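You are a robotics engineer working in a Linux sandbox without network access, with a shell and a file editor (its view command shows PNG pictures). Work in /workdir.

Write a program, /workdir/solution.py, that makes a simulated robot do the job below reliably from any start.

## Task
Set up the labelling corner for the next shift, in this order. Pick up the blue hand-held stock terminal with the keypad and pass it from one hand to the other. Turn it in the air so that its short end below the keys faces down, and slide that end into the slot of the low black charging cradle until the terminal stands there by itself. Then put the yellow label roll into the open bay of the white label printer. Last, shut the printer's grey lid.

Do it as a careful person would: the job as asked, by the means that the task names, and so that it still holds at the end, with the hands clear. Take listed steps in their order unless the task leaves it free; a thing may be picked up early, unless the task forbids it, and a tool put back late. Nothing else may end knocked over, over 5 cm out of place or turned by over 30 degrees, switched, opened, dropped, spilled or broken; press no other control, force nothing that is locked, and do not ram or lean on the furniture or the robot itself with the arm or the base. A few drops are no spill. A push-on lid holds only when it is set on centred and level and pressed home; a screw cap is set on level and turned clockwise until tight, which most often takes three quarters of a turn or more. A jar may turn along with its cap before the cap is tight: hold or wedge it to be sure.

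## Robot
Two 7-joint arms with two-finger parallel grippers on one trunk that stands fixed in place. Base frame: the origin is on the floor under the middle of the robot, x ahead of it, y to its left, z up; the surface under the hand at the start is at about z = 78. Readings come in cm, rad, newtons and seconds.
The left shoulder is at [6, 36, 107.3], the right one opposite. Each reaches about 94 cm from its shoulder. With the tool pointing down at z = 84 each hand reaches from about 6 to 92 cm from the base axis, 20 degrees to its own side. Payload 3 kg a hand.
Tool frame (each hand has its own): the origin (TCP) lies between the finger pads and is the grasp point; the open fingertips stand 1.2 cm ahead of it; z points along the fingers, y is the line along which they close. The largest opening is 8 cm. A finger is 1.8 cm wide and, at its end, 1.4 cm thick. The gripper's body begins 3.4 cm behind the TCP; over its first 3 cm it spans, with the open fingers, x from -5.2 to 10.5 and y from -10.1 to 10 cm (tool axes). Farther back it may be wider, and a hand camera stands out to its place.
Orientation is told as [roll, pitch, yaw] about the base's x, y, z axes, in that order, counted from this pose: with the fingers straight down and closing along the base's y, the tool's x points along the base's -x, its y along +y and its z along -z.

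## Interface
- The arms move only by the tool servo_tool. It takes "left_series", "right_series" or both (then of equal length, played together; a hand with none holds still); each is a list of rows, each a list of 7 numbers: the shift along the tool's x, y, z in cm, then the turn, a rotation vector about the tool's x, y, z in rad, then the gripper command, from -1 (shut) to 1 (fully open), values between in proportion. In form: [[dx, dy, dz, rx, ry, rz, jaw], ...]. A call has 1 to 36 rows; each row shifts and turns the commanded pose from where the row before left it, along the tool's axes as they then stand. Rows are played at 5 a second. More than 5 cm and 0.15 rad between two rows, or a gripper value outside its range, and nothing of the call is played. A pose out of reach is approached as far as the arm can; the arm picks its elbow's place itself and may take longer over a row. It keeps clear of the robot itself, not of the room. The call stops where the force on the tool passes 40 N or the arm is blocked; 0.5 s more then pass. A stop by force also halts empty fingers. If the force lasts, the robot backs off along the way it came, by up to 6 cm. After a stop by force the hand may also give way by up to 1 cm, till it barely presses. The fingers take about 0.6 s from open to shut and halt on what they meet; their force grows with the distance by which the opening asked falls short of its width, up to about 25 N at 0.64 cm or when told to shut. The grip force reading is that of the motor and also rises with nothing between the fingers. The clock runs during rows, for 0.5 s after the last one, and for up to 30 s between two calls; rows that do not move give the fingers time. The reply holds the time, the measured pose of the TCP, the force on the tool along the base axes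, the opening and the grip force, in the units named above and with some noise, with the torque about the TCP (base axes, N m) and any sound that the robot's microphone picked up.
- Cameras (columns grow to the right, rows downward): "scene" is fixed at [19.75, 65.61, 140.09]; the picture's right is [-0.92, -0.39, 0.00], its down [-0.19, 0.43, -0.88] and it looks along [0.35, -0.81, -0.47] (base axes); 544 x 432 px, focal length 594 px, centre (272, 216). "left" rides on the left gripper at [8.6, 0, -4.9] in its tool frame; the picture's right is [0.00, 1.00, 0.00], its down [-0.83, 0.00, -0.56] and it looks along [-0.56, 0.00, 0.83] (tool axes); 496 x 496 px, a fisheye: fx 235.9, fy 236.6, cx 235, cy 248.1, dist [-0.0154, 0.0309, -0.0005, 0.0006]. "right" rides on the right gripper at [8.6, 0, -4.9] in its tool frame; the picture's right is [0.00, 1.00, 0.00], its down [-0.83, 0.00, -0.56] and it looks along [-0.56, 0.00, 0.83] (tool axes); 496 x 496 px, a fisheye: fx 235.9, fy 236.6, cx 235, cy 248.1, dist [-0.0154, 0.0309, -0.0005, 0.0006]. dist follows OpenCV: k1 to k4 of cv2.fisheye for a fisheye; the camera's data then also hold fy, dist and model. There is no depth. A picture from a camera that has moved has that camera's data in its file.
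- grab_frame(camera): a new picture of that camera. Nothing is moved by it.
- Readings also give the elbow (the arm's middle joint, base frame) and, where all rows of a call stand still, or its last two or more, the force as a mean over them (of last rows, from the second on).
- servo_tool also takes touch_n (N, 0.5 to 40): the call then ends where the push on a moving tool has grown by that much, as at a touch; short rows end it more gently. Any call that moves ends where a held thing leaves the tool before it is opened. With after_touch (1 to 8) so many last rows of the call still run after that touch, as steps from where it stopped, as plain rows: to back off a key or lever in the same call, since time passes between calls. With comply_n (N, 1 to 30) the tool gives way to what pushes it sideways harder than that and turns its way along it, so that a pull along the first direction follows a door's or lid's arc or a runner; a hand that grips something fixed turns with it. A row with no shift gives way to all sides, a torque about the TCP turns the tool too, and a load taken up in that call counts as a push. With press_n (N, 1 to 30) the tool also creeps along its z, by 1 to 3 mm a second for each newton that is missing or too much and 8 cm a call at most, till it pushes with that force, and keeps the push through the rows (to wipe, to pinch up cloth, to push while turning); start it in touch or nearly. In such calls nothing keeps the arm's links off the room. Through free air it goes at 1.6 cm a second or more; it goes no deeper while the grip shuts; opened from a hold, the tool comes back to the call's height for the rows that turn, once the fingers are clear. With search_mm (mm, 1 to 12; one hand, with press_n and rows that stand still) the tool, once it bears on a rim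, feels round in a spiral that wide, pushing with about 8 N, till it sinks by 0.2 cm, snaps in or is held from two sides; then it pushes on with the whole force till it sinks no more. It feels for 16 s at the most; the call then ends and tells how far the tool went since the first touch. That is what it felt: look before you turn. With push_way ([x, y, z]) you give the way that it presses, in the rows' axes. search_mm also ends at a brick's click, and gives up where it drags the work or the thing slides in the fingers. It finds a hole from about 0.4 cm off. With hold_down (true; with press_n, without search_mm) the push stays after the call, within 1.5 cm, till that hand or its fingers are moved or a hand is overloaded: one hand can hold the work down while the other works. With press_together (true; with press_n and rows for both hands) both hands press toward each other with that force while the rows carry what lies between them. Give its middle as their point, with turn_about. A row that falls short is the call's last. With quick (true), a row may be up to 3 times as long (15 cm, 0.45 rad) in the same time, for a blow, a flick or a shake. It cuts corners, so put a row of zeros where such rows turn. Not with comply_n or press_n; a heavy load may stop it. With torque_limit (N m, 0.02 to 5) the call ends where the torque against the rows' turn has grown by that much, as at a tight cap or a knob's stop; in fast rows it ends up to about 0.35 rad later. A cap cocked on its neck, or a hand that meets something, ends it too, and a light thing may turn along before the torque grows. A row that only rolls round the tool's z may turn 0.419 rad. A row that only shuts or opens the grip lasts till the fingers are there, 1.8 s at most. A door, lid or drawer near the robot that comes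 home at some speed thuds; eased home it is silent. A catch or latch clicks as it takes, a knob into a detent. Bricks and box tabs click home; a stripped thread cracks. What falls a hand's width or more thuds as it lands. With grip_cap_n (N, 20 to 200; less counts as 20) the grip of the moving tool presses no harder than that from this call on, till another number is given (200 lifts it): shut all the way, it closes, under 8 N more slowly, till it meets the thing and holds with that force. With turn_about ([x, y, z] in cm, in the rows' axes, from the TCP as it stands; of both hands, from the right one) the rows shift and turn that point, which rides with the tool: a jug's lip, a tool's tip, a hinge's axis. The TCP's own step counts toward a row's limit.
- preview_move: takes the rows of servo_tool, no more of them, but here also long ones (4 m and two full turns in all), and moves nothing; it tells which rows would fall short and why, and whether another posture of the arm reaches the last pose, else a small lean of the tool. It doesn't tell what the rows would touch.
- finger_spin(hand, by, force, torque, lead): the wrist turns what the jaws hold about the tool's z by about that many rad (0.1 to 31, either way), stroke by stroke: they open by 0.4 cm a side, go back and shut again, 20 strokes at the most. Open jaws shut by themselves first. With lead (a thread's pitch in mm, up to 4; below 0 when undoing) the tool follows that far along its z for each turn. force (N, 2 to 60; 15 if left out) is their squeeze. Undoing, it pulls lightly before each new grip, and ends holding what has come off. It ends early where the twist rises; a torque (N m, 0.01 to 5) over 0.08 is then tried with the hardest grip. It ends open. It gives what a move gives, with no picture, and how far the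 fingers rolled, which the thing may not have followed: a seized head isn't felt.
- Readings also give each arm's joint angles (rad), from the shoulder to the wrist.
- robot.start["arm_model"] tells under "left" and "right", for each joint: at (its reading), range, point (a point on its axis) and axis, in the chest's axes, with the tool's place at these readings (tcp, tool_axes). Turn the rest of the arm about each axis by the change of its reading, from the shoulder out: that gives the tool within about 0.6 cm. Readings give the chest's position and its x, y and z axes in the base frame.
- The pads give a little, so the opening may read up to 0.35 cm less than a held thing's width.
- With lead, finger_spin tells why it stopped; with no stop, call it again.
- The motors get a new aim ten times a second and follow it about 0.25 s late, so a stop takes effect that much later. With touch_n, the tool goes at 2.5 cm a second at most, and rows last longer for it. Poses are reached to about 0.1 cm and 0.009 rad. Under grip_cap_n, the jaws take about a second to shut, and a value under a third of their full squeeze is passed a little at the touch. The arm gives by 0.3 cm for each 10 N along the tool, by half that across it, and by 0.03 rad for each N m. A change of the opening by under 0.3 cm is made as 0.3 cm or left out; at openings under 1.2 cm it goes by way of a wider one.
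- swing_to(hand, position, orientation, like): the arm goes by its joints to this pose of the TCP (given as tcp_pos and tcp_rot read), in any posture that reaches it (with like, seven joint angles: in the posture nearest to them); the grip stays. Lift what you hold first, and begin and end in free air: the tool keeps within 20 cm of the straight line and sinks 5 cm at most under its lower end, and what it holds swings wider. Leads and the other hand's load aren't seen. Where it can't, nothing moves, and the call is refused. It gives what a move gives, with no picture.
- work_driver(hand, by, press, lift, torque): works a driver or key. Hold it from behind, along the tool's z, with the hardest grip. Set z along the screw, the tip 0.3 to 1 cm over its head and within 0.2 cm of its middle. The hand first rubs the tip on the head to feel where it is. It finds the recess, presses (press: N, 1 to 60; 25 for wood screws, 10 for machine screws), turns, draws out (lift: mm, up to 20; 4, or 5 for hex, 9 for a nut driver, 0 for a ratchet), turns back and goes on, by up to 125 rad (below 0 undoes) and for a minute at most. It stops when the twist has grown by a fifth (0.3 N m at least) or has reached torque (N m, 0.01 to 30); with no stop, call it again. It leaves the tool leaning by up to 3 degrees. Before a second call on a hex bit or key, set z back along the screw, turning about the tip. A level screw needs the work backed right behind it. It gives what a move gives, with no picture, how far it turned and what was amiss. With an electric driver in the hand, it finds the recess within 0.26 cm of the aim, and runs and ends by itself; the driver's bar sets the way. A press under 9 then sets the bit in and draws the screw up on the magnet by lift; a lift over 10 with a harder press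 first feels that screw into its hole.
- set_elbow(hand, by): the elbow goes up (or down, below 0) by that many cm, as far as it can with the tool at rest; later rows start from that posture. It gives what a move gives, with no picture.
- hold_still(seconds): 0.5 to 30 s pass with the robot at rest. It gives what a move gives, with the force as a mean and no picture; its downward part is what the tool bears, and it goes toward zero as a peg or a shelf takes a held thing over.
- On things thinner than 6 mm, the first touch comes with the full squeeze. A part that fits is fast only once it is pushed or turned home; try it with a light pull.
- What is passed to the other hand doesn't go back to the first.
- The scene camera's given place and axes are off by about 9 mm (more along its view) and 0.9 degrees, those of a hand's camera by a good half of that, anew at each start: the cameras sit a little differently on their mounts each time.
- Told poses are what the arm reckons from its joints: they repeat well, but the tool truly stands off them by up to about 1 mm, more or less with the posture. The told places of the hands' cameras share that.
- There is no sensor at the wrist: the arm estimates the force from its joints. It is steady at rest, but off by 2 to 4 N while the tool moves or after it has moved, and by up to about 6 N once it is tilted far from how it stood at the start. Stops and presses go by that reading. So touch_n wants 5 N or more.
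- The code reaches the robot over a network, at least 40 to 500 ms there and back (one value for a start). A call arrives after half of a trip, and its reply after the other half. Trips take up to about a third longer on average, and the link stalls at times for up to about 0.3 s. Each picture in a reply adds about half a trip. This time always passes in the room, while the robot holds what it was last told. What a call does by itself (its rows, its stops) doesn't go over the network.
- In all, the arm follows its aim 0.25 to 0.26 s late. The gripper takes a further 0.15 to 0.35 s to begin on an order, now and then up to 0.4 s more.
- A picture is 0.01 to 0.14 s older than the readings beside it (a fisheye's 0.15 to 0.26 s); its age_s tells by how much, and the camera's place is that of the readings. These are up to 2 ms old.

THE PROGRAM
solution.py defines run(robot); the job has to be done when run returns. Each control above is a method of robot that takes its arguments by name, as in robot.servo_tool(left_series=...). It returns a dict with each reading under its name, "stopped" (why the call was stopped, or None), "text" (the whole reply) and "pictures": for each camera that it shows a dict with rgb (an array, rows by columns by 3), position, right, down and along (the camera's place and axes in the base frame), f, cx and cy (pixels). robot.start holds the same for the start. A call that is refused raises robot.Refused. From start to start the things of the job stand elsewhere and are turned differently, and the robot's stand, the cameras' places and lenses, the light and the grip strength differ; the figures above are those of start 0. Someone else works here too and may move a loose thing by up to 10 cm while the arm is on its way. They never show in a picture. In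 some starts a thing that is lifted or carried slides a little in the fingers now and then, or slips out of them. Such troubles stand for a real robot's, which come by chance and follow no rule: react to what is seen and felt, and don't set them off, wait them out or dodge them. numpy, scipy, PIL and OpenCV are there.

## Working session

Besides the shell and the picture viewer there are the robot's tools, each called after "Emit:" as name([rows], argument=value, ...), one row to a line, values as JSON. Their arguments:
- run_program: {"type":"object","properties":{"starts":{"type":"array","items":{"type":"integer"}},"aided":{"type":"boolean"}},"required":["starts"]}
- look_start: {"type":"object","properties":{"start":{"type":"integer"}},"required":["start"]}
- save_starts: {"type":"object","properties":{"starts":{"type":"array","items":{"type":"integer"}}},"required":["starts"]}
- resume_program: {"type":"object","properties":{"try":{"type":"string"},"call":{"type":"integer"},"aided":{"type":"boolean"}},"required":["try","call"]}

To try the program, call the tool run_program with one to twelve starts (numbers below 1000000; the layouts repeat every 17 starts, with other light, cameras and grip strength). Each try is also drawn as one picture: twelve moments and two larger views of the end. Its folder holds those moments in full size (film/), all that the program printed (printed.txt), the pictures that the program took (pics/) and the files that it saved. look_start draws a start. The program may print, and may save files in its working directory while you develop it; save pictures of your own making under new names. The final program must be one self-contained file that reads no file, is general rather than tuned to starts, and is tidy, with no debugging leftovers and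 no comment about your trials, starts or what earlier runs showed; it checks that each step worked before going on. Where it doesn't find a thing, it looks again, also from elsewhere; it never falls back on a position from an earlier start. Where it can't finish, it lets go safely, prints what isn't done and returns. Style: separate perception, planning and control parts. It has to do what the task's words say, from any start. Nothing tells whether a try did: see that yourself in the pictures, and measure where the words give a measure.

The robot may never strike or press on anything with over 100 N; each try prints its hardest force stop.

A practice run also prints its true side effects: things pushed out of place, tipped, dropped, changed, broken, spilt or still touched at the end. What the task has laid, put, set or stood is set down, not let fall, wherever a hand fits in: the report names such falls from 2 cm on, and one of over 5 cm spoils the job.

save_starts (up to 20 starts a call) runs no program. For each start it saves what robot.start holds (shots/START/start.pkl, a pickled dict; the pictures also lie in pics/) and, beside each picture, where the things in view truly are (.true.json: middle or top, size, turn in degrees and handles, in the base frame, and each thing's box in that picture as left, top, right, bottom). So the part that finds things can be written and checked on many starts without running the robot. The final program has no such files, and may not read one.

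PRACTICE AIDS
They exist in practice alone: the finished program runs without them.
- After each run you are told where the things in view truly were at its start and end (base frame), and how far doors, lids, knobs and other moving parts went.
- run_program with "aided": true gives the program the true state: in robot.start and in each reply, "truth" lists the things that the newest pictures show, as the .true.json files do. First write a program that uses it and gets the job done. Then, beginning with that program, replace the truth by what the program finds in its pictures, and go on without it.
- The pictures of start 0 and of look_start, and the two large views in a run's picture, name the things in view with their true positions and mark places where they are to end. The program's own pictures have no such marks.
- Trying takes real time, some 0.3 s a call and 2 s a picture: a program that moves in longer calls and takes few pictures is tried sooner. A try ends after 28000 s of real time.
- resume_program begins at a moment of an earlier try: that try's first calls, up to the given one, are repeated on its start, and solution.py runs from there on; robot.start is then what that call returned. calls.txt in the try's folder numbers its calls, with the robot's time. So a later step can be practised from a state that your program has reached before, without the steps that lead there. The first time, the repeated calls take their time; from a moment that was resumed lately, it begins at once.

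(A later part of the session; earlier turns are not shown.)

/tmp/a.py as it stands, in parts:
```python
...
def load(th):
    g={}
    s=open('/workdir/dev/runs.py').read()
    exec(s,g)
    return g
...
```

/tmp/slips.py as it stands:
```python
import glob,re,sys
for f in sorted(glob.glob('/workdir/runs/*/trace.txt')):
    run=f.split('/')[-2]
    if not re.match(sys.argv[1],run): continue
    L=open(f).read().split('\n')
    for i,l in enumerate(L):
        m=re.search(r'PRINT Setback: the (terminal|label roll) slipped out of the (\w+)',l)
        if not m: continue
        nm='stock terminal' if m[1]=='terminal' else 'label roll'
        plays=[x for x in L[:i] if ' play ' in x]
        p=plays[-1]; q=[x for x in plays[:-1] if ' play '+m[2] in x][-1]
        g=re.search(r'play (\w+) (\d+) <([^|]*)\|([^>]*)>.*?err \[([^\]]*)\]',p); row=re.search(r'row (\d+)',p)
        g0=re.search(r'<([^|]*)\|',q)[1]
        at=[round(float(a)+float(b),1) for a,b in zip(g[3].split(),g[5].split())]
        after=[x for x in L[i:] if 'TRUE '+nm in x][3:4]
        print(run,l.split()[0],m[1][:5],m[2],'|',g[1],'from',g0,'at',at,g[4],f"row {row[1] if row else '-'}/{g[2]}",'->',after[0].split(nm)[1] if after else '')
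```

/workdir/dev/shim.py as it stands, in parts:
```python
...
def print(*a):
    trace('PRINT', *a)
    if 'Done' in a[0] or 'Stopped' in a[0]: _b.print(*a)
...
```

Emit:
run_program(starts=[140,141,143,144,145,147,149,151], aided=true)

```text
start 140: the program ran to its end; ended at 340 s after 206 calls; force stops 0; side effects: none; picture: runs/033_start140/film.png
truly, at the start (base frame, cm): stock terminal middle [44.8, 3.0, 79.2], turned -90.0 degrees; charging cradle well top [75.0, 15.0, 79.8], turned -90.0 degrees; label roll middle [28.6, -30.9, 81.1], turned 17.0 degrees; printer roll bay top [69.7, -1.0, 79.4], turned -90.0 degrees; printer lid middle [76.3, -1.0, 92.9], turned to 100.0 degrees (shut 0.0, open 100.0); printer power key middle [60.2, 3.0, 87.0], slid to -0.0 (shut 0.0, open 0.2); print key middle [60.2, -5.0, 87.0], slid to -0.0 (shut 0.0, open 0.2); charging cradle middle [75.0, 15.0, 81.8], turned -90.0 degrees; rubber stamp middle [45.0, -30.0, 81.9], turned -90.0 degrees; price checker middle [71.0, -25.0, 88.0], turned -90.0 degrees; terminal one key middle [45.6, 4.8, 80.4], slid to -0.0 (shut 0.0, open 0.2); label printer middle [64.5, -1.0, 82.9], turned -90.0 degrees; terminal four key middle [44.1, 4.8, 80.4], slid to -0.0 (shut 0.0, open 0.2); terminal two key middle [45.6, 3.0, 80.4], slid to -0.0 (shut 0.0, open 0.2); terminal seven key middle [42.6, 4.8, 80.4], slid to -0.0 (shut 0.0, open 0.2); terminal five key middle [44.1, 3.0, 80.4], slid to -0.0 (shut 0.0, open 0.2)
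truly, at the end (base frame, cm): stock terminal middle [75.0, 14.9, 87.6], turned 90.0 degrees; charging cradle well top [75.0, 15.0, 79.8], turned -90.0 degrees; printer lid middle [69.7, -1.0, 87.4], turned to -0.0 degrees (shut 0.0, open 100.0); kids wash bottle middle [60.2, -53.9, 90.8], turned -87.0 degrees; dome cap middle [57.0, -49.3, 86.1], turned 88.0 degrees; rubber stamp middle [45.0, -30.0, 81.9], turned -90.0 degrees; kids wash bottle middle [59.9, -64.7, 91.4], turned -100.0 degrees; dome cap middle [67.7, -53.5, 91.1], turned -87.0 degrees; kids wash bottle middle [62.6, -58.5, 86.3], turned -84.0 degrees; kids wash bottle middle [64.5, -49.5, 86.1], turned 88.0 degrees; kids wash bottle middle [61.7, -51.1, 81.2], turned -100.0 degrees; dome cap middle [58.2, -59.2, 81.5], turned -102.0 degrees; slotted basket middle [62.8, -62.5, 88.5], turned -90.0 degrees; dome cap middle [66.9, -66.7, 93.3], turned -100.0 degrees; dome cap middle [70.0, -57.7, 85.6], turned -84.0 degrees; dome cap middle [69.0, -52.4, 81.5], turned -100.0 degrees
truly, parts that move: printer lid turns from 0 (shut) to 100 (open) degrees: 100 at the start, -0 to 100 on the way, -0 at the end; printer power key slides from 0 (shut) to 2 (open) mm: -0 at the start, -0 to -0 on the way, -0 at the end; print key slides from 0 (shut) to 2 (open) mm: -0 at the start, -0 to -0 on the way, -0 at the end; terminal one key slides from 0 (shut) to 2 (open) mm: -0 at the start, -0 to -0 on the way, -0 at the end; terminal four key slides from 0 (shut) to 2 (open) mm: -0 at the start, -0 to -0 on the way, -0 at the end; terminal two key slides from 0 (shut) to 2 (open) mm: -0 at the start, -0 to -0 on the way, -0 at the end; terminal seven key slides from 0 (shut) to 2 (open) mm: -0 at the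 start, -0 to -0 on the way, -0 at the end; terminal five key slides from 0 (shut) to 2 (open) mm: -0 at the start, -0 to -0 on the way, -0 at the end
Done: the terminal stands in its cradle, the roll is in the printer and the lid is shut.

start 141: the program ran to its end; ended at 390 s after 226 calls; force stops 0; side effects: none; picture: runs/033_start141/film.png
truly, at the start (base frame, cm): stock terminal middle [44.8, 3.0, 79.2], turned -90.0 degrees; charging cradle well top [75.0, 15.0, 79.8], turned -90.0 degrees; label roll middle [29.4, 4.6, 81.1], turned 9.0 degrees; printer roll bay top [69.7, -1.0, 79.4], turned -90.0 degrees; printer lid middle [76.3, -1.0, 92.9], turned to 100.0 degrees (shut 0.0, open 100.0); print key middle [60.2, -5.0, 87.0], slid to -0.0 (shut 0.0, open 0.2); printer power key middle [60.2, 3.0, 87.0], slid to -0.0 (shut 0.0, open 0.2); price checker middle [71.0, -25.0, 88.0], turned -90.0 degrees; price checker power key middle [67.2, -22.2, 81.2], slid to -0.0 (shut 0.0, open 0.2); label printer middle [64.5, -1.0, 82.9], turned -90.0 degrees; price checker clear key middle [67.2, -27.8, 81.2], slid to -0.0 (shut 0.0, open 0.2); rubber stamp middle [45.0, -30.0, 81.9], turned -90.0 degrees; terminal three key middle [45.6, 1.2, 80.4], slid to -0.0 (shut 0.0, open 0.2); terminal six key middle [44.1, 1.2, 80.4], slid to -0.0 (shut 0.0, open 0.2); terminal two key middle [45.6, 3.0, 80.4], slid to -0.0 (shut 0.0, open 0.2); terminal nine key middle [42.6, 1.2, 80.4], slid to -0.0 (shut 0.0, open 0.2)
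truly, at the end (base frame, cm): stock terminal middle [75.1, 15.1, 87.6], turned -90.0 degrees; charging cradle well top [75.0, 15.0, 79.8], turned -90.0 degrees; label roll middle [69.4, -1.0, 82.5], turned -148.0 degrees; printer lid middle [69.7, -1.0, 87.4], turned to -0.0 degrees (shut 0.0, open 100.0); kids wash bottle middle [60.2, -53.9, 90.8], turned -87.0 degrees; dome cap middle [57.0, -49.3, 86.1], turned 88.0 degrees; rubber stamp middle [45.0, -30.0, 81.9], turned -90.0 degrees; kids wash bottle middle [59.9, -64.7, 91.4], turned -100.0 degrees; dome cap middle [67.7, -53.5, 91.1], turned -87.0 degrees; kids wash bottle middle [62.6, -58.5, 86.3], turned -84.0 degrees; kids wash bottle middle [64.5, -49.5, 86.1], turned 88.0 degrees; kids wash bottle middle [61.7, -51.1, 81.2], turned -100.0 degrees; dome cap middle [58.2, -59.2, 81.5], turned -102.0 degrees; slotted basket middle [62.8, -62.5, 88.5], turned -90.0 degrees; dome cap middle [66.9, -66.7, 93.3], turned -100.0 degrees; dome cap middle [70.0, -57.7, 85.6], turned -84.0 degrees
truly, parts that move: printer lid turns from 0 (shut) to 100 (open) degrees: 100 at the start, -0 to 100 on the way, -0 at the end; print key slides from 0 (shut) to 2 (open) mm: -0 at the start, -0 to -0 on the way, -0 at the end; printer power key slides from 0 (shut) to 2 (open) mm: -0 at the start, -0 to -0 on the way, -0 at the end; price checker power key slides from 0 (shut) to 2 (open) mm: -0 at the start, -0 to -0 on the way, -0 at the end; price checker clear key slides from 0 (shut) to 2 (open) mm: -0 at the start, -0 to -0 on the way, -0 at the end; terminal three key slides from 0 (shut) to 2 (open) mm: -0 at the start, -0 to -0 on the way, -0 at the end; terminal six key slides from 0 (shut) to 2 (open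) mm: -0 at the start, -0 to -0 on the way, -0 at the end; terminal two key slides from 0 (shut) to 2 (open) mm: -0 at the start, -0 to -0 on the way, -0 at the end
Done: the terminal stands in its cradle, the roll is in the printer and the lid is shut.

start 143: the program ran to its end; ended at 331 s after 187 calls; force stops 0; side effects: none; picture: runs/033_start143/film.png
truly, at the start (base frame, cm): stock terminal middle [49.8, 3.0, 79.2], turned -90.0 degrees; charging cradle well top [80.0, 15.0, 79.8], turned -90.0 degrees; label roll middle [44.6, -10.3, 81.1], turned -57.0 degrees; printer roll bay top [74.7, -1.0, 79.4], turned -90.0 degrees; printer lid middle [81.3, -1.0, 92.9], turned to 100.0 degrees (shut 0.0, open 100.0); price checker middle [76.0, -25.0, 88.0], turned -90.0 degrees; printer power key middle [65.2, 3.0, 87.0], slid to -0.0 (shut 0.0, open 0.2); kids wash bottle middle [65.2, -53.9, 90.8], turned -87.0 degrees; dome cap middle [72.7, -53.5, 91.1], turned -87.0 degrees; price checker clear key middle [72.2, -27.8, 81.2], slid to -0.0 (shut 0.0, open 0.2); print key middle [65.2, -5.0, 87.0], slid to -0.0 (shut 0.0, open 0.2); dome cap middle [62.0, -49.3, 86.1], turned 88.0 degrees; price checker power key middle [72.2, -22.2, 81.2], slid to -0.0 (shut 0.0, open 0.2); kids wash bottle middle [69.5, -49.5, 86.1], turned 88.0 degrees; rubber stamp middle [50.0, -30.0, 81.9], turned -90.0 degrees; charging cradle middle [80.0, 15.0, 81.8], turned -90.0 degrees
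truly, at the end (base frame, cm): stock terminal middle [42.0, 8.1, 79.2], turned -90.0 degrees; label roll middle [44.6, -10.3, 81.1], turned -57.0 degrees; printer lid middle [81.3, -1.0, 92.9], turned to 100.0 degrees (shut 0.0, open 100.0); kids wash bottle middle [65.2, -53.9, 90.8], turned -87.0 degrees; dome cap middle [62.0, -49.3, 86.1], turned 88.0 degrees; rubber stamp middle [50.0, -30.0, 81.9], turned -90.0 degrees; kids wash bottle middle [64.9, -64.7, 91.4], turned -100.0 degrees; kids wash bottle middle [67.6, -58.5, 86.3], turned -84.0 degrees; dome cap middle [72.7, -53.5, 91.1], turned -87.0 degrees; kids wash bottle middle [66.7, -51.1, 81.2], turned -100.0 degrees; kids wash bottle middle [69.5, -49.5, 86.1], turned 88.0 degrees; dome cap middle [63.2, -59.2, 81.5], turned -102.0 degrees; slotted basket middle [67.8, -62.5, 88.5], turned -90.0 degrees; dome cap middle [71.9, -66.7, 93.3], turned -100.0 degrees
truly, parts that move: printer lid turns from 0 (shut) to 100 (open) degrees: 100 at the start, 100 to 100 on the way, 100 at the end; printer power key slides from 0 (shut) to 2 (open) mm: -0 at the start, -0 to -0 on the way, -0 at the end; price checker clear key slides from 0 (shut) to 2 (open) mm: -0 at the start, -0 to -0 on the way, -0 at the end; print key slides from 0 (shut) to 2 (open) mm: -0 at the start, -0 to -0 on the way, -0 at the end; price checker power key slides from 0 (shut) to 2 (open) mm: -0 at the start, -0 to -0 on the way, -0 at the end; terminal one key slides from 0 (shut) to 2 (open) mm: -0 at the start, -0 to -0 on the way, -0 at the end; terminal four key slides from 0 (shut) to 2 (open) mm: -0 at the start, -0 to -0 on the way, -0 at the end; terminal seven key slides from 0 (shut) to 2 (open) mm: -0 at the start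, -0 to -0 on the way, -0 at the end
Stopped because the terminal doesn't go into the slot. Not done: docking the terminal, loading the roll, shutting the lid.

start 144: the program ran to its end; ended at 370 s after 213 calls; force stops 0; side effects: none; picture: runs/033_start144/film.png
truly, at the start (base frame, cm): stock terminal middle [44.7, -2.0, 79.2], turned -90.0 degrees; charging cradle well top [75.0, 10.0, 79.8], turned -90.0 degrees; label roll middle [24.5, -24.2, 81.1], turned 129.0 degrees; printer roll bay top [69.7, -6.0, 79.4], turned -90.0 degrees; printer lid middle [76.3, -6.0, 92.9], turned to 100.0 degrees (shut 0.0, open 100.0); price checker middle [71.0, -30.0, 88.0], turned -90.0 degrees; printer power key middle [60.2, -2.0, 87.0], slid to -0.0 (shut 0.0, open 0.2); price checker clear key middle [67.2, -32.8, 81.2], slid to -0.0 (shut 0.0, open 0.2); price checker power key middle [67.2, -27.2, 81.2], slid to -0.0 (shut 0.0, open 0.2); print key middle [60.2, -10.0, 87.0], slid to -0.0 (shut 0.0, open 0.2); kids wash bottle middle [60.2, -58.9, 90.8], turned -87.0 degrees; dome cap middle [57.0, -54.3, 86.1], turned 88.0 degrees; dome cap middle [67.7, -58.5, 91.1], turned -87.0 degrees; kids wash bottle middle [64.5, -54.5, 86.1], turned 88.0 degrees; rubber stamp middle [45.0, -35.0, 81.9], turned -90.0 degrees; charging cradle middle [75.0, 10.0, 81.8], turned -90.0 degrees
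truly, at the end (base frame, cm): stock terminal middle [75.0, 9.9, 87.5], turned -90.0 degrees; charging cradle well top [75.0, 10.0, 79.8], turned -90.0 degrees; printer lid middle [69.7, -6.0, 87.4], turned to -0.0 degrees (shut 0.0, open 100.0); kids wash bottle middle [60.2, -58.9, 90.8], turned -87.0 degrees; rubber stamp middle [45.0, -35.0, 81.9], turned -90.0 degrees; dome cap middle [57.0, -54.3, 86.1], turned 88.0 degrees; dome cap middle [67.7, -58.5, 91.1], turned -87.0 degrees; kids wash bottle middle [59.9, -69.7, 91.4], turned -100.0 degrees; kids wash bottle middle [64.5, -54.5, 86.1], turned 88.0 degrees; kids wash bottle middle [62.6, -63.5, 86.3], turned -84.0 degrees; kids wash bottle middle [61.7, -56.1, 81.2], turned -100.0 degrees; dome cap middle [58.2, -64.2, 81.5], turned -102.0 degrees; slotted basket middle [62.8, -67.5, 88.5], turned -90.0 degrees; price checker clear key middle [67.2, -32.8, 81.2], slid to -0.0 (shut 0.0, open 0.2); price checker middle [71.0, -30.0, 88.0], turned -90.0 degrees; dome cap middle [66.9, -71.7, 93.3], turned -100.0 degrees
truly, parts that move: printer lid turns from 0 (shut) to 100 (open) degrees: 100 at the start, -0 to 100 on the way, -0 at the end; printer power key slides from 0 (shut) to 2 (open) mm: -0 at the start, -0 to -0 on the way, -0 at the end; price checker clear key slides from 0 (shut) to 2 (open) mm: -0 at the start, -0 to -0 on the way, -0 at the end; price checker power key slides from 0 (shut) to 2 (open) mm: -0 at the start, -0 to -0 on the way, -0 at the end; print key slides from 0 (shut) to 2 (open) mm: -0 at the start, -0 to -0 on the way, -0 at the end; terminal one key slides from 0 (shut) to 2 (open) mm: -0 at the start, -0 to -0 on the way, -0 at the end; terminal four key slides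 from 0 (shut) to 2 (open) mm: -0 at the start, -0 to -0 on the way, -0 at the end; terminal seven key slides from 0 (shut) to 2 (open) mm: -0 at the start, -0 to -0 on the way, -0 at the end
Done: the terminal stands in its cradle, the roll is in the printer and the lid is shut.

start 145: the program ran to its end; ended at 554 s after 334 calls; force stops 0; side effects: none; picture: runs/033_start145/film.png
truly, at the start (base frame, cm): stock terminal middle [44.8, 3.0, 79.2], turned -90.0 degrees; charging cradle well top [75.0, 15.0, 79.8], turned -90.0 degrees; label roll middle [46.4, -15.8, 81.1], turned 124.0 degrees; printer roll bay top [69.7, -1.0, 79.4], turned -90.0 degrees; printer lid middle [76.3, -1.0, 92.9], turned to 100.0 degrees (shut 0.0, open 100.0); print key middle [60.2, -5.0, 87.0], slid to -0.0 (shut 0.0, open 0.2); printer power key middle [60.2, 3.0, 87.0], slid to -0.0 (shut 0.0, open 0.2); price checker middle [71.0, -25.0, 88.0], turned -90.0 degrees; price checker power key middle [67.2, -22.2, 81.2], slid to -0.0 (shut 0.0, open 0.2); rubber stamp middle [45.0, -30.0, 81.9], turned -90.0 degrees; price checker clear key middle [67.2, -27.8, 81.2], slid to -0.0 (shut 0.0, open 0.2)
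truly, at the end (base frame, cm): stock terminal middle [75.0, 15.1, 87.6], turned -90.0 degrees; charging cradle well top [75.0, 15.0, 79.8], turned -90.0 degrees; label roll middle [69.3, -1.0, 82.5], turned 104.0 degrees; printer lid middle [69.7, -1.0, 87.4], turned to -0.0 degrees (shut 0.0, open 100.0); kids wash bottle middle [60.2, -53.9, 90.8], turned -87.0 degrees; dome cap middle [57.0, -49.3, 86.1], turned 88.0 degrees; rubber stamp middle [45.0, -30.0, 81.9], turned -90.0 degrees; kids wash bottle middle [59.9, -64.7, 91.4], turned -100.0 degrees; dome cap middle [67.7, -53.5, 91.1], turned -87.0 degrees; kids wash bottle middle [62.6, -58.5, 86.3], turned -84.0 degrees; kids wash bottle middle [64.5, -49.5, 86.1], turned 88.0 degrees; kids wash bottle middle [61.7, -51.1, 81.2], turned -100.0 degrees; dome cap middle [58.2, -59.2, 81.5], turned -102.0 degrees; slotted basket middle [62.8, -62.5, 88.5], turned -90.0 degrees; dome cap middle [66.9, -66.7, 93.3], turned -100.0 degrees; dome cap middle [70.0, -57.7, 85.6], turned -84.0 degrees
truly, parts that move: printer lid turns from 0 (shut) to 100 (open) degrees: 100 at the start, -0 to 100 on the way, -0 at the end; print key slides from 0 (shut) to 2 (open) mm: -0 at the start, -0 to -0 on the way, -0 at the end; printer power key slides from 0 (shut) to 2 (open) mm: -0 at the start, -0 to -0 on the way, -0 at the end; price checker power key slides from 0 (shut) to 2 (open) mm: -0 at the start, -0 to -0 on the way, -0 at the end; price checker clear key slides from 0 (shut) to 2 (open) mm: -0 at the start, -0 to -0 on the way, -0 at the end; terminal one key slides from 0 (shut) to 2 (open) mm: -0 at the start, -0 to -0 on the way, -0 at the end; terminal four key slides from 0 (shut) to 2 (open) mm: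 -0 at the start, -0 to -0 on the way, -0 at the end; terminal seven key slides from 0 (shut) to 2 (open) mm: -0 at the start, -0 to -0 on the way, -0 at the end
Done: the terminal stands in its cradle, the roll is in the printer and the lid is shut.

start 147: the program ran to its end; ended at 303 s after 207 calls; force stops 0; side effects: none; picture: runs/033_start147/film.png
truly, at the start (base frame, cm): stock terminal middle [44.8, 3.0, 79.2], turned -90.0 degrees; charging cradle well top [75.0, 15.0, 79.8], turned -90.0 degrees; label roll middle [32.1, 5.0, 81.1], turned 91.0 degrees; printer roll bay top [69.7, -1.0, 79.4], turned -90.0 degrees; printer lid middle [76.3, -1.0, 92.9], turned to 100.0 degrees (shut 0.0, open 100.0); price checker middle [71.0, -25.0, 88.0], turned -90.0 degrees; print key middle [60.2, -5.0, 87.0], slid to -0.0 (shut 0.0, open 0.2); price checker power key middle [67.2, -22.2, 81.2], slid to -0.0 (shut 0.0, open 0.2); price checker clear key middle [67.2, -27.8, 81.2], slid to -0.0 (shut 0.0, open 0.2); printer power key middle [60.2, 3.0, 87.0], slid to -0.0 (shut 0.0, open 0.2); label printer middle [64.5, -1.0, 82.9], turned -90.0 degrees; charging cradle middle [75.0, 15.0, 81.8], turned -90.0 degrees; rubber stamp middle [45.0, -30.0, 81.9], turned -90.0 degrees; kids wash bottle middle [64.5, -49.5, 86.1], turned 88.0 degrees; dome cap middle [67.7, -53.5, 91.1], turned -87.0 degrees; dome cap middle [57.0, -49.3, 86.1], turned 88.0 degrees
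truly, at the end (base frame, cm): stock terminal middle [75.1, 14.9, 87.6], turned -90.0 degrees; charging cradle well top [75.0, 15.0, 79.8], turned -90.0 degrees; label roll middle [69.1, -0.9, 82.5], turned 91.0 degrees; printer lid middle [69.7, -1.0, 87.4], turned to -0.0 degrees (shut 0.0, open 100.0); kids wash bottle middle [60.2, -53.9, 90.8], turned -87.0 degrees; dome cap middle [57.0, -49.3, 86.1], turned 88.0 degrees; rubber stamp middle [45.0, -30.0, 81.9], turned -90.0 degrees; kids wash bottle middle [59.9, -64.7, 91.4], turned -100.0 degrees; dome cap middle [67.7, -53.5, 91.1], turned -87.0 degrees; kids wash bottle middle [62.6, -58.5, 86.3], turned -84.0 degrees; kids wash bottle middle [64.5, -49.5, 86.1], turned 88.0 degrees; kids wash bottle middle [61.7, -51.1, 81.2], turned -100.0 degrees; dome cap middle [58.2, -59.2, 81.5], turned -102.0 degrees; slotted basket middle [62.8, -62.5, 88.5], turned -90.0 degrees; dome cap middle [66.9, -66.7, 93.3], turned -100.0 degrees; kids wash bottle middle [59.6, -68.0, 86.1], turned 104.0 degrees
truly, parts that move: printer lid turns from 0 (shut) to 100 (open) degrees: 100 at the start, -0 to 100 on the way, -0 at the end; print key slides from 0 (shut) to 2 (open) mm: -0 at the start, -0 to -0 on the way, -0 at the end; price checker power key slides from 0 (shut) to 2 (open) mm: -0 at the start, -0 to -0 on the way, -0 at the end; price checker clear key slides from 0 (shut) to 2 (open) mm: -0 at the start, -0 to -0 on the way, -0 at the end; printer power key slides from 0 (shut) to 2 (open) mm: -0 at the start, -0 to -0 on the way, -0 at the end; terminal one key slides from 0 (shut) to 2 (open) mm: -0 at the start, -0 to -0 on the way, -0 at the end; terminal four key slides from 0 (shut) to 2 (open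) mm: -0 at the start, -0 to -0 on the way, -0 at the end; terminal seven key slides from 0 (shut) to 2 (open) mm: -0 at the start, -0 to -0 on the way, -0 at the end
Done: the terminal stands in its cradle, the roll is in the printer and the lid is shut.

start 149: the program ran to its end; ended at 348 s after 223 calls; force stops 1, the hardest at 40 N; side effects: none; picture: runs/033_start149/film.png
truly, at the start (base frame, cm): stock terminal middle [49.8, 8.0, 79.2], turned -90.0 degrees; charging cradle well top [80.0, 20.0, 79.8], turned -90.0 degrees; label roll middle [63.0, -26.3, 81.1], turned 20.0 degrees; printer roll bay top [74.8, 4.0, 79.4], turned -90.0 degrees; printer lid middle [81.3, 4.0, 92.9], turned to 100.0 degrees (shut 0.0, open 100.0); price checker middle [76.0, -20.0, 88.0], turned -90.0 degrees; price checker power key middle [72.2, -17.2, 81.2], slid to -0.0 (shut 0.0, open 0.2); price checker clear key middle [72.2, -22.8, 81.2], slid to -0.0 (shut 0.0, open 0.2); print key middle [65.2, 0.0, 87.0], slid to -0.0 (shut 0.0, open 0.2); rubber stamp middle [50.0, -25.0, 81.9], turned -90.0 degrees; dome cap middle [62.0, -44.3, 86.1], turned 88.0 degrees; kids wash bottle middle [69.5, -44.5, 86.1], turned 88.0 degrees; dome cap middle [72.7, -48.5, 91.1], turned -87.0 degrees; kids wash bottle middle [65.2, -48.9, 90.8], turned -87.0 degrees; printer power key middle [65.2, 8.0, 87.0], slid to -0.0 (shut 0.0, open 0.2); label printer middle [69.5, 4.0, 82.9], turned -90.0 degrees
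truly, at the end (base frame, cm): stock terminal middle [79.9, 20.1, 87.6], turned -90.0 degrees; charging cradle well top [80.0, 20.0, 79.8], turned -90.0 degrees; label roll middle [74.4, 4.0, 82.5], turned -71.0 degrees; printer lid middle [74.7, 4.0, 87.4], turned to -0.0 degrees (shut 0.0, open 100.0); kids wash bottle middle [65.2, -48.9, 90.8], turned -87.0 degrees; dome cap middle [62.0, -44.3, 86.1], turned 88.0 degrees; kids wash bottle middle [64.9, -59.7, 91.4], turned -100.0 degrees; rubber stamp middle [49.7, -29.0, 81.9], turned -103.0 degrees; kids wash bottle middle [67.6, -53.5, 86.3], turned -84.0 degrees; dome cap middle [72.7, -48.5, 91.1], turned -87.0 degrees; dome cap middle [63.2, -54.2, 81.5], turned -102.0 degrees; kids wash bottle middle [66.7, -46.1, 81.2], turned -100.0 degrees; kids wash bottle middle [64.6, -63.0, 86.1], turned 104.0 degrees; slotted basket middle [67.8, -57.5, 88.5], turned -90.0 degrees; kids wash bottle middle [69.5, -44.5, 86.1], turned 88.0 degrees; dome cap middle [71.9, -61.7, 93.3], turned -100.0 degrees
truly, parts that move: printer lid turns from 0 (shut) to 100 (open) degrees: 100 at the start, -0 to 100 on the way, -0 at the end; price checker power key slides from 0 (shut) to 2 (open) mm: -0 at the start, -0 to -0 on the way, -0 at the end; price checker clear key slides from 0 (shut) to 2 (open) mm: -0 at the start, -0 to -0 on the way, -0 at the end; print key slides from 0 (shut) to 2 (open) mm: -0 at the start, -0 to -0 on the way, -0 at the end; printer power key slides from 0 (shut) to 2 (open) mm: -0 at the start, -0 to -0 on the way, -0 at the end; terminal one key slides from 0 (shut) to 2 (open) mm: -0 at the start, -0 to -0 on the way, -0 at the end; terminal four key slides from 0 (shut) to 2 (open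) mm: -0 at the start, -0 to -0 on the way, -0 at the end; terminal seven key slides from 0 (shut) to 2 (open) mm: -0 at the start, -0 to -0 on the way, -0 at the end
Done: the terminal stands in its cradle, the roll is in the printer and the lid is shut.

start 151: the program ran to its end; ended at 312 s after 206 calls; force stops 0; side effects: none; picture: runs/033_start151/film.png
truly, at the start (base frame, cm): stock terminal middle [49.8, 8.0, 79.2], turned -90.0 degrees; charging cradle well top [80.0, 20.0, 79.8], turned -90.0 degrees; label roll middle [64.2, -19.0, 81.1], turned -66.0 degrees; printer roll bay top [74.8, 4.0, 79.4], turned -90.0 degrees; printer lid middle [81.3, 4.0, 92.9], turned to 100.0 degrees (shut 0.0, open 100.0); printer power key middle [65.2, 8.0, 87.0], slid to -0.0 (shut 0.0, open 0.2); charging cradle middle [80.0, 20.0, 81.8], turned -90.0 degrees; print key middle [65.2, 0.0, 87.0], slid to -0.0 (shut 0.0, open 0.2); rubber stamp middle [50.0, -25.0, 81.9], turned -90.0 degrees; terminal one key middle [50.6, 9.8, 80.4], slid to -0.0 (shut 0.0, open 0.2); terminal four key middle [49.1, 9.8, 80.4], slid to -0.0 (shut 0.0, open 0.2); terminal seven key middle [47.6, 9.8, 80.4], slid to -0.0 (shut 0.0, open 0.2); terminal two key middle [50.6, 8.0, 80.4], slid to -0.0 (shut 0.0, open 0.2); label printer middle [69.5, 4.0, 82.9], turned -90.0 degrees; terminal five key middle [49.1, 8.0, 80.4], slid to -0.0 (shut 0.0, open 0.2); terminal clear key middle [46.1, 9.8, 80.4], slid to -0.0 (shut 0.0, open 0.2)
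truly, at the end (base frame, cm): stock terminal middle [80.3, 19.9, 87.5], turned -90.0 degrees; charging cradle well top [80.0, 20.0, 79.8], turned -90.0 degrees; printer lid middle [74.7, 4.0, 87.4], turned to -0.0 degrees (shut 0.0, open 100.0); kids wash bottle middle [65.2, -48.9, 90.8], turned -87.0 degrees; dome cap middle [62.0, -44.3, 86.1], turned 88.0 degrees; kids wash bottle middle [64.9, -59.7, 91.4], turned -100.0 degrees; rubber stamp middle [50.0, -25.0, 81.9], turned -90.0 degrees; kids wash bottle middle [67.6, -53.5, 86.3], turned -84.0 degrees; dome cap middle [72.7, -48.5, 91.1], turned -87.0 degrees; dome cap middle [63.2, -54.2, 81.5], turned -102.0 degrees; kids wash bottle middle [66.7, -46.1, 81.2], turned -100.0 degrees; kids wash bottle middle [64.6, -63.0, 86.1], turned 104.0 degrees; slotted basket middle [67.8, -57.5, 88.5], turned -90.0 degrees; kids wash bottle middle [69.5, -44.5, 86.1], turned 88.0 degrees; dome cap middle [71.9, -61.7, 93.3], turned -100.0 degrees; kids wash bottle middle [66.3, -70.4, 89.3], turned -83.0 degrees
truly, parts that move: printer lid turns from 0 (shut) to 100 (open) degrees: 100 at the start, -0 to 100 on the way, -0 at the end; printer power key slides from 0 (shut) to 2 (open) mm: -0 at the start, -0 to -0 on the way, -0 at the end; print key slides from 0 (shut) to 2 (open) mm: -0 at the start, -0 to -0 on the way, -0 at the end; terminal one key slides from 0 (shut) to 2 (open) mm: -0 at the start, -0 to -0 on the way, -0 at the end; terminal four key slides from 0 (shut) to 2 (open) mm: -0 at the start, -0 to -0 on the way, -0 at the end; terminal seven key slides from 0 (shut) to 2 (open) mm: -0 at the start, -0 to -0 on the way, -0 at the end; terminal two key slides from 0 (shut) to 2 (open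) mm: -0 at the start, -0 to -0 on the way, -0 at the end; terminal five key slides from 0 (shut) to 2 (open) mm: -0 at the start, -0 to -0 on the way, -0 at the end
Done: the terminal stands in its cradle, the roll is in the printer and the lid is shut.
```

```bash
cd /workdir; grep -v 'TRUE label\|propped\|flip?\|seed \|preview' runs/033_start143/trace.txt | awk -F'[# ]' '$2>=56' | awk '!/TRUE/ || $0!~last {print} /TRUE/{last=$6" "$7" "$8; gsub(/[\[\]]/,".",last)}' | cut -c1-190 | head -90
```

```text
#56 t106 play right 10 <48.43 3.31 89.71|0.0 0.0 -0.3>  err [0.05 0.1  0.16] w 7.99 F [ 0.4 -0.3  0.2]  
#58 t108 accept? terminal 1 0.99 <49.75 3.09 79.19|0.0 0.0 -0.2>
#58 t108 accept? label roll 1 0.98 <44.56 -10.30 81.10|-0.0 0.0 0.0>
#59 t111 play right 10 <48.56 3.09 83.19|0.0 0.0 -0.2> {'touch_n': 8.0} err [-0.01 -0.03  0.04] w 7.99 F [-0.3  0.2  1.9]  
#61 t112 accept? terminal 1 0.97 <49.81 3.04 79.22|0.0 0.0 -0.2>
#62 t114 play right 6 <48.61 3.04 79.72|0.0 0.0 -0.2> {'touch_n': 8.0} err [-0.03  0.02  0.01] w 7.99 F [0.1 0.4 0.8]  
#63 t116 play right 4 <48.58 3.06 79.73|-0.4 0.0 0.1>  err [ 0.01 -0.02  0.  ] w 7.39 F [0.4 0.2 0.1]  
#64 t118 play right 4 <48.59 3.04 79.73|-0.1 0.4 0.1>  err [ 0.   -0.01  0.  ] w 7.01 F [-0.3 -0.8 -0.1]  
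#66 t119 in hand terminal 1 0.89 [-0.03  0.    0.11  0.    0.    0.  ]
#67 t121    TRUE stock terminal [49.8, 3.1, 83.7] -90.00 90
#67 t121 play right 3 <48.59 3.04 84.23|-0.1 0.3 0.1>  err [-0.01  0.02  0.  ] w 7.01 F [-0.1 -0.3 -2.3]  
#68 t121    TRUE stock terminal [49.7, 3.1, 83.7] -90.00 90
#69 t125    TRUE stock terminal [42.0, 4.0, 88.9] -1.00 64
#69 t125 play right 17 <42.00 2.77 88.86|0.0 -25.1 90.0>  err [ 0.01 -0.04 -0.05] w 7.01 F [-0.1 -0.2 -2.5]  
#70 t125    TRUE stock terminal [42.0, 4.1, 88.8] -1.00 64
#71 t126    TRUE stock terminal [42.0, 4.1, 88.9] 0.00 64
#72 t126 in hand terminal 1 0.80 [ 0.02  0.   -0.01  0.   -0.    0.  ]
#73 t129 play left 10 <41.93 16.81 94.97|-64.9 -0.5 -0.0>  err [ 0.01  0.06 -0.04] w 5.40 F [ 0.1 -0.5 -0.3]  
#74 t130    TRUE stock terminal [42.0, 4.0, 88.9] 0.00 64
#75 t130 in hand terminal 1 0.88 [-0.01  0.   -0.01  0.    0.    0.  ]
#76 t131    TRUE stock terminal [42.0, 4.1, 88.9] 0.00 64
#76 t131 play left 2 <41.96 12.81 93.09|-64.9 -0.5 -0.1>  err [-0.12 -0.07  0.01] w 5.40 F [-0.6 -1.  -1. ]  
#78 t132 in hand terminal 1 0.88 [0. 0. 0. 0. 0. 0.]
#79 t135 play left 7 <41.97 8.66 91.14|-65.0 -0.6 -0.1> {'touch_n': 8.0} err [ 0.05  0.04 -0.05] w 5.40 F [ 0.6  0.3 -0.1]  
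#80 t137 play left 4 <42.02 8.70 91.09|-65.1 -0.2 -0.1>  err [ 0.   -0.02  0.03] w 2.81 F [ 0.1  0.8 -0.5]  
#81 t139    TRUE stock terminal [42.0, 4.0, 88.9] 0.00 64
#81 t139 play left 4 <42.02 8.68 91.12|-65.4 -0.6 -0.1>  err [ 0.    0.02 -0.01] w 2.42 F [ 0.1  0.9 -0.3]  
#82 t140 play right 4 <41.98 2.73 88.85|-0.6 -25.2 90.1>  err [ 0.01  0.   -0.01] w 7.99 F [-1.2 -1.   0.9]  
#83 t142 play right 4 <41.92 -0.68 96.08|-0.6 -25.2 90.1>  err [-0.03  0.04 -0.05] w 7.99 F [ 0.  -0.7  0.2]  
#84 t145 play right 13 <40.00 -43.00 112.00|-0.0 0.0 20.0>  err [-0.04 -0.05  0.01] w 7.99 F [-1.3 -1.1 -0.1]  
#86 t149    TRUE stock terminal [47.1, 3.9, 85.7] -31.00 19
#87 t151    TRUE stock terminal [46.2, 3.4, 86.0] -60.00 25
#87 t151 INJECT left terminal <47.57 6.71 93.06|-26.7 -13.6 -52.5>
#87 t151 PRINT Setback: the left hand was stopped on its way; trying again.
#89 t158    TRUE stock terminal [46.1, 3.4, 86.0] -60.00 25
#89 t158 swing right <40.00 -42.97 112.05|-0.1 0.1 19.9> [ 0.56 -0.84 -0.61  2.54 -0.45  1.36 -0.12]
#91 t160    TRUE stock terminal [51.4, 5.5, 86.3] -90.00 5
#91 t160 play left 7 <51.59 5.27 94.50|0.0 -0.0 -89.5>  err [-0.01  0.03 -0.03] w 2.38 F [-0.4  1.5 -0.6]  
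#92 t162    TRUE stock terminal [57.4, 14.6, 86.4] -90.00 6
#92 t162 play left 5 <57.59 14.32 94.50|0.0 -0.0 -89.5>  err [0.02 0.02 0.07] w 2.38 F [ 0.9  0.5 -0.8]  
#94 t163 accept? cradle 1 0.62 <79.24 14.91 77.99|-0.0 -0.0 0.7>
#95 t165    TRUE stock terminal [69.1, 15.0, 80.8] -85.00 79
#96 t167    TRUE stock terminal [68.3, 15.6, 80.2] -84.00 83
#96 t167 INJECT left terminal <65.70 14.65 94.51|0.0 0.1 -89.4>
#96 t167 PRINT Setback: the terminal slipped out of the left hand; trying again.
#98 t168 play left 2 <67.68 14.67 98.51|0.2 -0.1 -89.7>  err [-0.   -0.01 -0.05] w 0.00 F [0.6 1.  1.2]  
#99 t170 play left 4 <67.68 14.66 109.00|0.1 -0.0 -89.7>  err [0.12 0.   0.  ] w 0.00 F [ 2.  -0.2  0.8]  
#101 t174 play left 11 <44.00 42.00 112.00|0.0 0.0 -20.0>  err [-0.07 -0.09  0.14] w 0.00 F [1.4 0.1 1.1]  
#102 t176 play left 10 <63.24 14.72 105.99|-0.0 -17.0 0.7>  err [-0.04 -0.09  0.01] w 0.00 F [3.6 1.1 2.4]  
#104 t177 docked? 0.06 [ 0.22  0.5  -0.09  0.   -0.    0.02]
#104 t177 docked? 0.03 [ 0.   -0.23 -0.04 -0.   -0.    0.01]
#104 t177 accept? cradle 1 0.87 <80.38 14.42 77.99|-0.0 -0.0 0.3>
#105 t179 play left 5 <52.00 24.00 108.00|0.0 -8.0 -15.0>  err [-0.07  0.03  0.08] w 0.00 F [1.9 1.3 1.3]  
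#107 t180 docked? 0.06 [ 0.24 -0.18 -0.07 -0.    0.01 -0.  ]
#107 t180 docked? 0.05 [ 0.    0.12 -0.05 -0.   -0.   -0.  ]
#107 t180 accept? cradle 1 0.74 <80.48 14.11 78.00|-0.0 -0.0 1.0>
#108 t184 play left 4 <51.95 24.02 108.12|0.2 -8.1 -14.8>  err [-0.01 -0.01 -0.09] w 7.97 F [1.3 1.6 1.2]  
#109 t185 play left 6 <64.00 10.66 103.00|-0.0 6.0 10.0>  err [-0.08 -0.06 -0.04] w 7.97 F [0.4 0.9 1.8]  
#112 t188 play left 3 <68.00 18.66 103.00|-0.0 6.0 -10.0>  err [ 0.   -0.02  0.07] w 7.97 F [0.6 0.8 2. ]  
#114 t189 accept? terminal 2 0.96 <68.53 15.13 80.35|-2.2 -7.3 5.9>
#117 t194 play left 5 <72.90 16.00 91.91|-2.2 12.7 5.1>  err [0.   0.08 0.1 ] w 7.97 F [ 0.6 -0.2  2.7]  
#119 t195 accept? terminal 1 1.00 <68.51 15.39 80.05|-1.6 -8.3 6.1>
#120 t199 play left 10 <72.88 15.98 85.20|-1.7 11.7 5.5> {'touch_n': 8.0} err [ 0.02 -0.05 -0.14] w 7.97 F [-0.2  0.1  2.4]  
#122 t200 accept? terminal 1 1.00 <68.37 15.51 80.06|-1.4 -8.2 6.0>
#123 t202 play left 6 <72.76 15.99 81.71|-1.4 11.8 5.6> {'touch_n': 8.0} err [ 0.03  0.04 -0.05] w 7.97 F [0.3 0.1 2.9]  
#124 t204 play left 4 <72.79 16.03 81.66|-1.4 11.9 5.7>  err [0.   0.01 0.02] w 7.39 F [0.4 0.5 3.3]  
#125 t206    TRUE stock terminal [68.3, 15.5, 80.2] -85.00 83
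#125 t206 play left 4 <72.79 16.04 81.68|-1.4 11.8 5.2>  err [-0.01 -0.01 -0.01] w 6.98 F [0.4 0.4 3.2]  
#127 t207 in hand terminal 1 1.00 [-0.09  0.    0.11  0.    0.01  0.  ]
#128 t209    TRUE stock terminal [68.3, 15.6, 84.7] -85.00 83
#128 t209 play left 3 <72.78 16.03 86.17|-1.3 11.7 5.3>  err [0.05 0.02 0.05] w 6.98 F [-1.2 -1.1 -1.5]  
#129 t209    TRUE stock terminal [68.3, 15.5, 84.7] -85.00 83
#130 t214    TRUE stock terminal [52.4, 4.5, 89.3] -88.00 2
#130 t214 play left 21 <51.56 4.59 94.03|-0.0 -70.1 1.0>  err [-0.01 -0.05  0.08] w 6.98 F [4.6 2.5 1.6]  
#131 t216    TRUE stock terminal [57.1, 13.6, 89.3] -88.00 18
#131 t216 play left 5 <57.56 13.70 94.03|-0.0 -53.1 1.0>  err [ 0.07 -0.04  0.05] w 6.98 F [3.3 1.3 1. ]  
#133 t217 in hand terminal 1 0.98 [-0.    0.   -0.01  0.   -0.    0.  ]
#134 t220    TRUE stock terminal [75.9, 14.0, 93.2] -89.00 1
#134 t220 play left 9 <75.05 14.02 97.94|-0.0 -70.4 1.0>  err [-0.01 -0.04  0.02] w 6.98 F [2.9 2.4 1.1]  
#136 t221 in hand terminal 1 0.97 [ 0.  0. -0.  0.  0.  0.]
#137 t223    TRUE stock terminal [79.6, 14.1, 92.2] -88.00 1
#137 t223 play left 6 <78.64 14.08 96.98|-0.0 -70.4 1.0> {'touch_n': 8.0} err [ 0.03  0.06 -0.02] w 6.98 F [3.3 2.2 1.3]  
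#139 t224 in hand terminal 1 0.96 [ 0.  0. -0.  0.  0.  0.]
#140 t226    TRUE stock terminal [80.4, 14.1, 91.2] -88.00 2
#140 t226 play left 13 <79.54 14.10 91.43|-0.0 -70.4 1.0> {'touch_n': 8.0} err [-0.05  0.01  4.51] w 6.98 F [3.3 3.4 4.7] stopped in row 6 (left hand): the force on the tool changed by as mu
#142 t227 in hand terminal 1 0.96 [-0.01  0.    0.05  0.    0.01  0.  ]
#142 t227 PRINT The terminal didn't go down into the slot; lining it up again.
#143 t230    TRUE stock terminal [76.0, 14.0, 93.2] -89.00 2
#143 t230 play left 9 <75.04 14.02 97.93|-0.0 -70.4 1.0>  err [ 0.06 -0.05 -0.  ] w 6.98 F [5.2 3.6 0.9]  
#145 t231 in hand terminal 1 0.95 [0.   0.   0.01 0.   0.   0.  ]
```

```bash
cd /workdir; cat > /tmp/tr.py <<'E'
import pickle,sys
L=pickle.load(open(f'runs/{sys.argv[1]}/calls.pkl','rb')); last={}
for i,(n,kw,r) in enumerate(L):
    if isinstance(r,dict):
        for t in r.get('truth') or []:
            if any(k in t['name'] for k in sys.argv[2:]):
                c=t.get('centre') or t.get('top'); v=(tuple(c),t['yaw'])
                if last.get(t['name'])!=v: print(i,n,t['name'],v)
                last[t['name']]=v
E
python /tmp/tr.py 033_start143 'charging cradle' | head -20; grep 'calibrated\|accept? cradle' runs/033_start143/trace.txt | cut -c1-260; echo; python /tmp/tr.py 033_start149 stamp; python /tmp/slips.py 033 | cut -c1-200
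```

```text
0 start charging cradle well ((80.0, 15.0, 79.8), -90.0)
0 start charging cradle ((80.0, 15.0, 81.8), -90.0)
140 servo_tool charging cradle well ((80.0, 14.9, 79.8), -89.0)
150 servo_tool charging cradle well ((80.1, 14.9, 79.8), -89.0)
161 servo_tool charging cradle well ((80.1, 14.9, 79.8), -90.0)
172 servo_tool charging cradle well ((80.1, 14.9, 79.8), -89.0)
#37 t78 accept? cradle 2 0.52 <79.59 14.51 78.00|-0.0 -0.0 0.5>
#94 t163 accept? cradle 1 0.62 <79.24 14.91 77.99|-0.0 -0.0 0.7>
#104 t177 accept? cradle 1 0.87 <80.38 14.42 77.99|-0.0 -0.0 0.3>
#107 t180 accept? cradle 1 0.74 <80.48 14.11 78.00|-0.0 -0.0 1.0>

0 start rubber stamp ((50.0, -25.0, 81.9), -90.0)
164 servo_tool rubber stamp ((49.7, -29.0, 81.9), -103.0)
033_start140 #43 termi right | right from 43.66 3.04 79.71 at [43.7, 3.0, 84.2] -0.1 -0.3 -0.2 row -/3 ->  [44.2, 2.1, 79.2] -62.00 90
033_start140 #90 termi left | left from 41.99 4.73 91.26 at [46.9, 6.1, 94.5] 0.0 -0.0 -90.1 row -/19 ->  [46.4, 20.3, 79.3] -174.00 90
033_start141 #43 termi right | right from 40.78 3.08 79.66 at [40.8, 3.1, 84.1] 0.1 20.0 0.1 row -/3 ->  [45.2, 2.6, 79.2] -81.00 90
033_start141 #92 termi left | left from 46.98 5.96 94.42 at [53.0, 15.1, 94.4] 0.0 -0.0 -90.0 row -/5 ->  [59.9, 17.7, 81.5] -7.00 90
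033_start141 #166 label right | right from 29.25 4.58 88.14 at [46.4, -0.9, 99.3] 0.1 -0.1 -0.3 row -/36 ->  [46.2, -1.0, 81.1] -149.00 0
033_start143 #96 termi left | left from 51.59 5.27 94.50 at [57.6, 14.3, 94.6] 0.0 -0.0 -89.5 row -/5 ->  [68.3, 15.6, 80.2] -84.00 83
033_start144 #66 termi left | left from 41.94 4.69 91.16 at [47.0, 1.0, 94.6] 0.0 -0.0 -90.0 row -/11 ->  [57.2, 4.4, 79.2] -92.00 90
033_start144 #147 label right | right from 24.56 -24.14 83.62 at [24.6, -24.1, 88.1] -0.1 20.0 22.5 row -/3 ->  [30.8, -19.4, 81.1] 120.00 0
033_start145 #43 termi right | right from 43.75 3.04 79.71 at [43.7, 3.0, 84.3] 0.3 -0.1 -0.2 row -/3 ->  [42.8, 1.5, 79.2] -20.00 90
033_start145 #70 termi right | right from 42.45 0.52 79.71 at [42.4, 0.5, 84.2] -0.0 -0.2 69.5 row 3/3 ->  [42.7, 1.4, 79.2] -20.00 90
033_start145 #116 termi left | right from 42.01 4.70 91.18 at [40.1, -43.0, 112.0] 0.0 0.0 20.0 row -/1 ->  [42.3, -1.2, 79.2] -12.00 90
033_start145 #143 termi left | left from 42.29 -1.36 79.68 at [42.2, -1.4, 84.2] -0.2 19.9 -101.9 row 3/3 ->  [42.3, -1.5, 79.2] -12.00 90
033_start145 #169 termi left | left from 42.28 -1.53 79.69 at [42.3, -1.5, 84.2] 0.1 20.0 -102.1 row 3/3 ->  [42.3, -1.5, 79.2] -12.00 90
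033_start145 #215 termi left | left from 41.83 -0.06 84.16 at [41.8, -0.0, 84.1] -0.0 -52.0 -0.1 row 1/16 ->  [37.3, -0.2, 79.2] -90.00 90
033_start145 #279 label right | right from 46.59 -15.69 83.65 at [46.6, -15.7, 88.1] -0.2 0.0 29.8 row -/3 ->  [46.6, -5.3, 81.1] 104.00 0
033_start147 #44 termi right | right from 40.91 3.01 79.93 at [40.8, 3.0, 84.4] 0.0 19.8 0.0 row -/3 ->  [44.0, 1.7, 79.2] -34.00 90
033_start147 #90 termi right | right from 47.00 6.85 79.71 at [47.0, 6.8, 84.2] 0.1 -0.1 90.4 row -/3 ->  [43.3, 2.6, 79.2] 23.00 90
033_start149 #64 termi left | left from 52.00 11.15 94.48 at [58.0, 20.1, 94.5] 0.0 -0.0 -90.4 row -/5 ->  [66.6, 20.1, 79.2] -90.00 90
033_start149 #165 label right | right from 62.99 -26.28 83.59 at [62.9, -26.3, 88.1] -0.4 20.2 157.4 row -/3 ->  [49.6, -16.8, 81.1] -26.00 0
033_start151 #63 termi left | left from 42.07 4.71 91.22 at [52.1, 10.9, 94.5] 0.0 -0.0 -90.0 row -/19 ->  [53.8, 13.6, 81.5] -53.00 90
033_start151 #142 label right | right from 64.26 -19.02 88.11 at [51.5, 4.0, 87.3] -0.0 -0.1 0.0 row -/26 ->  [67.9, 3.5, 90.1] -58.00 0
```

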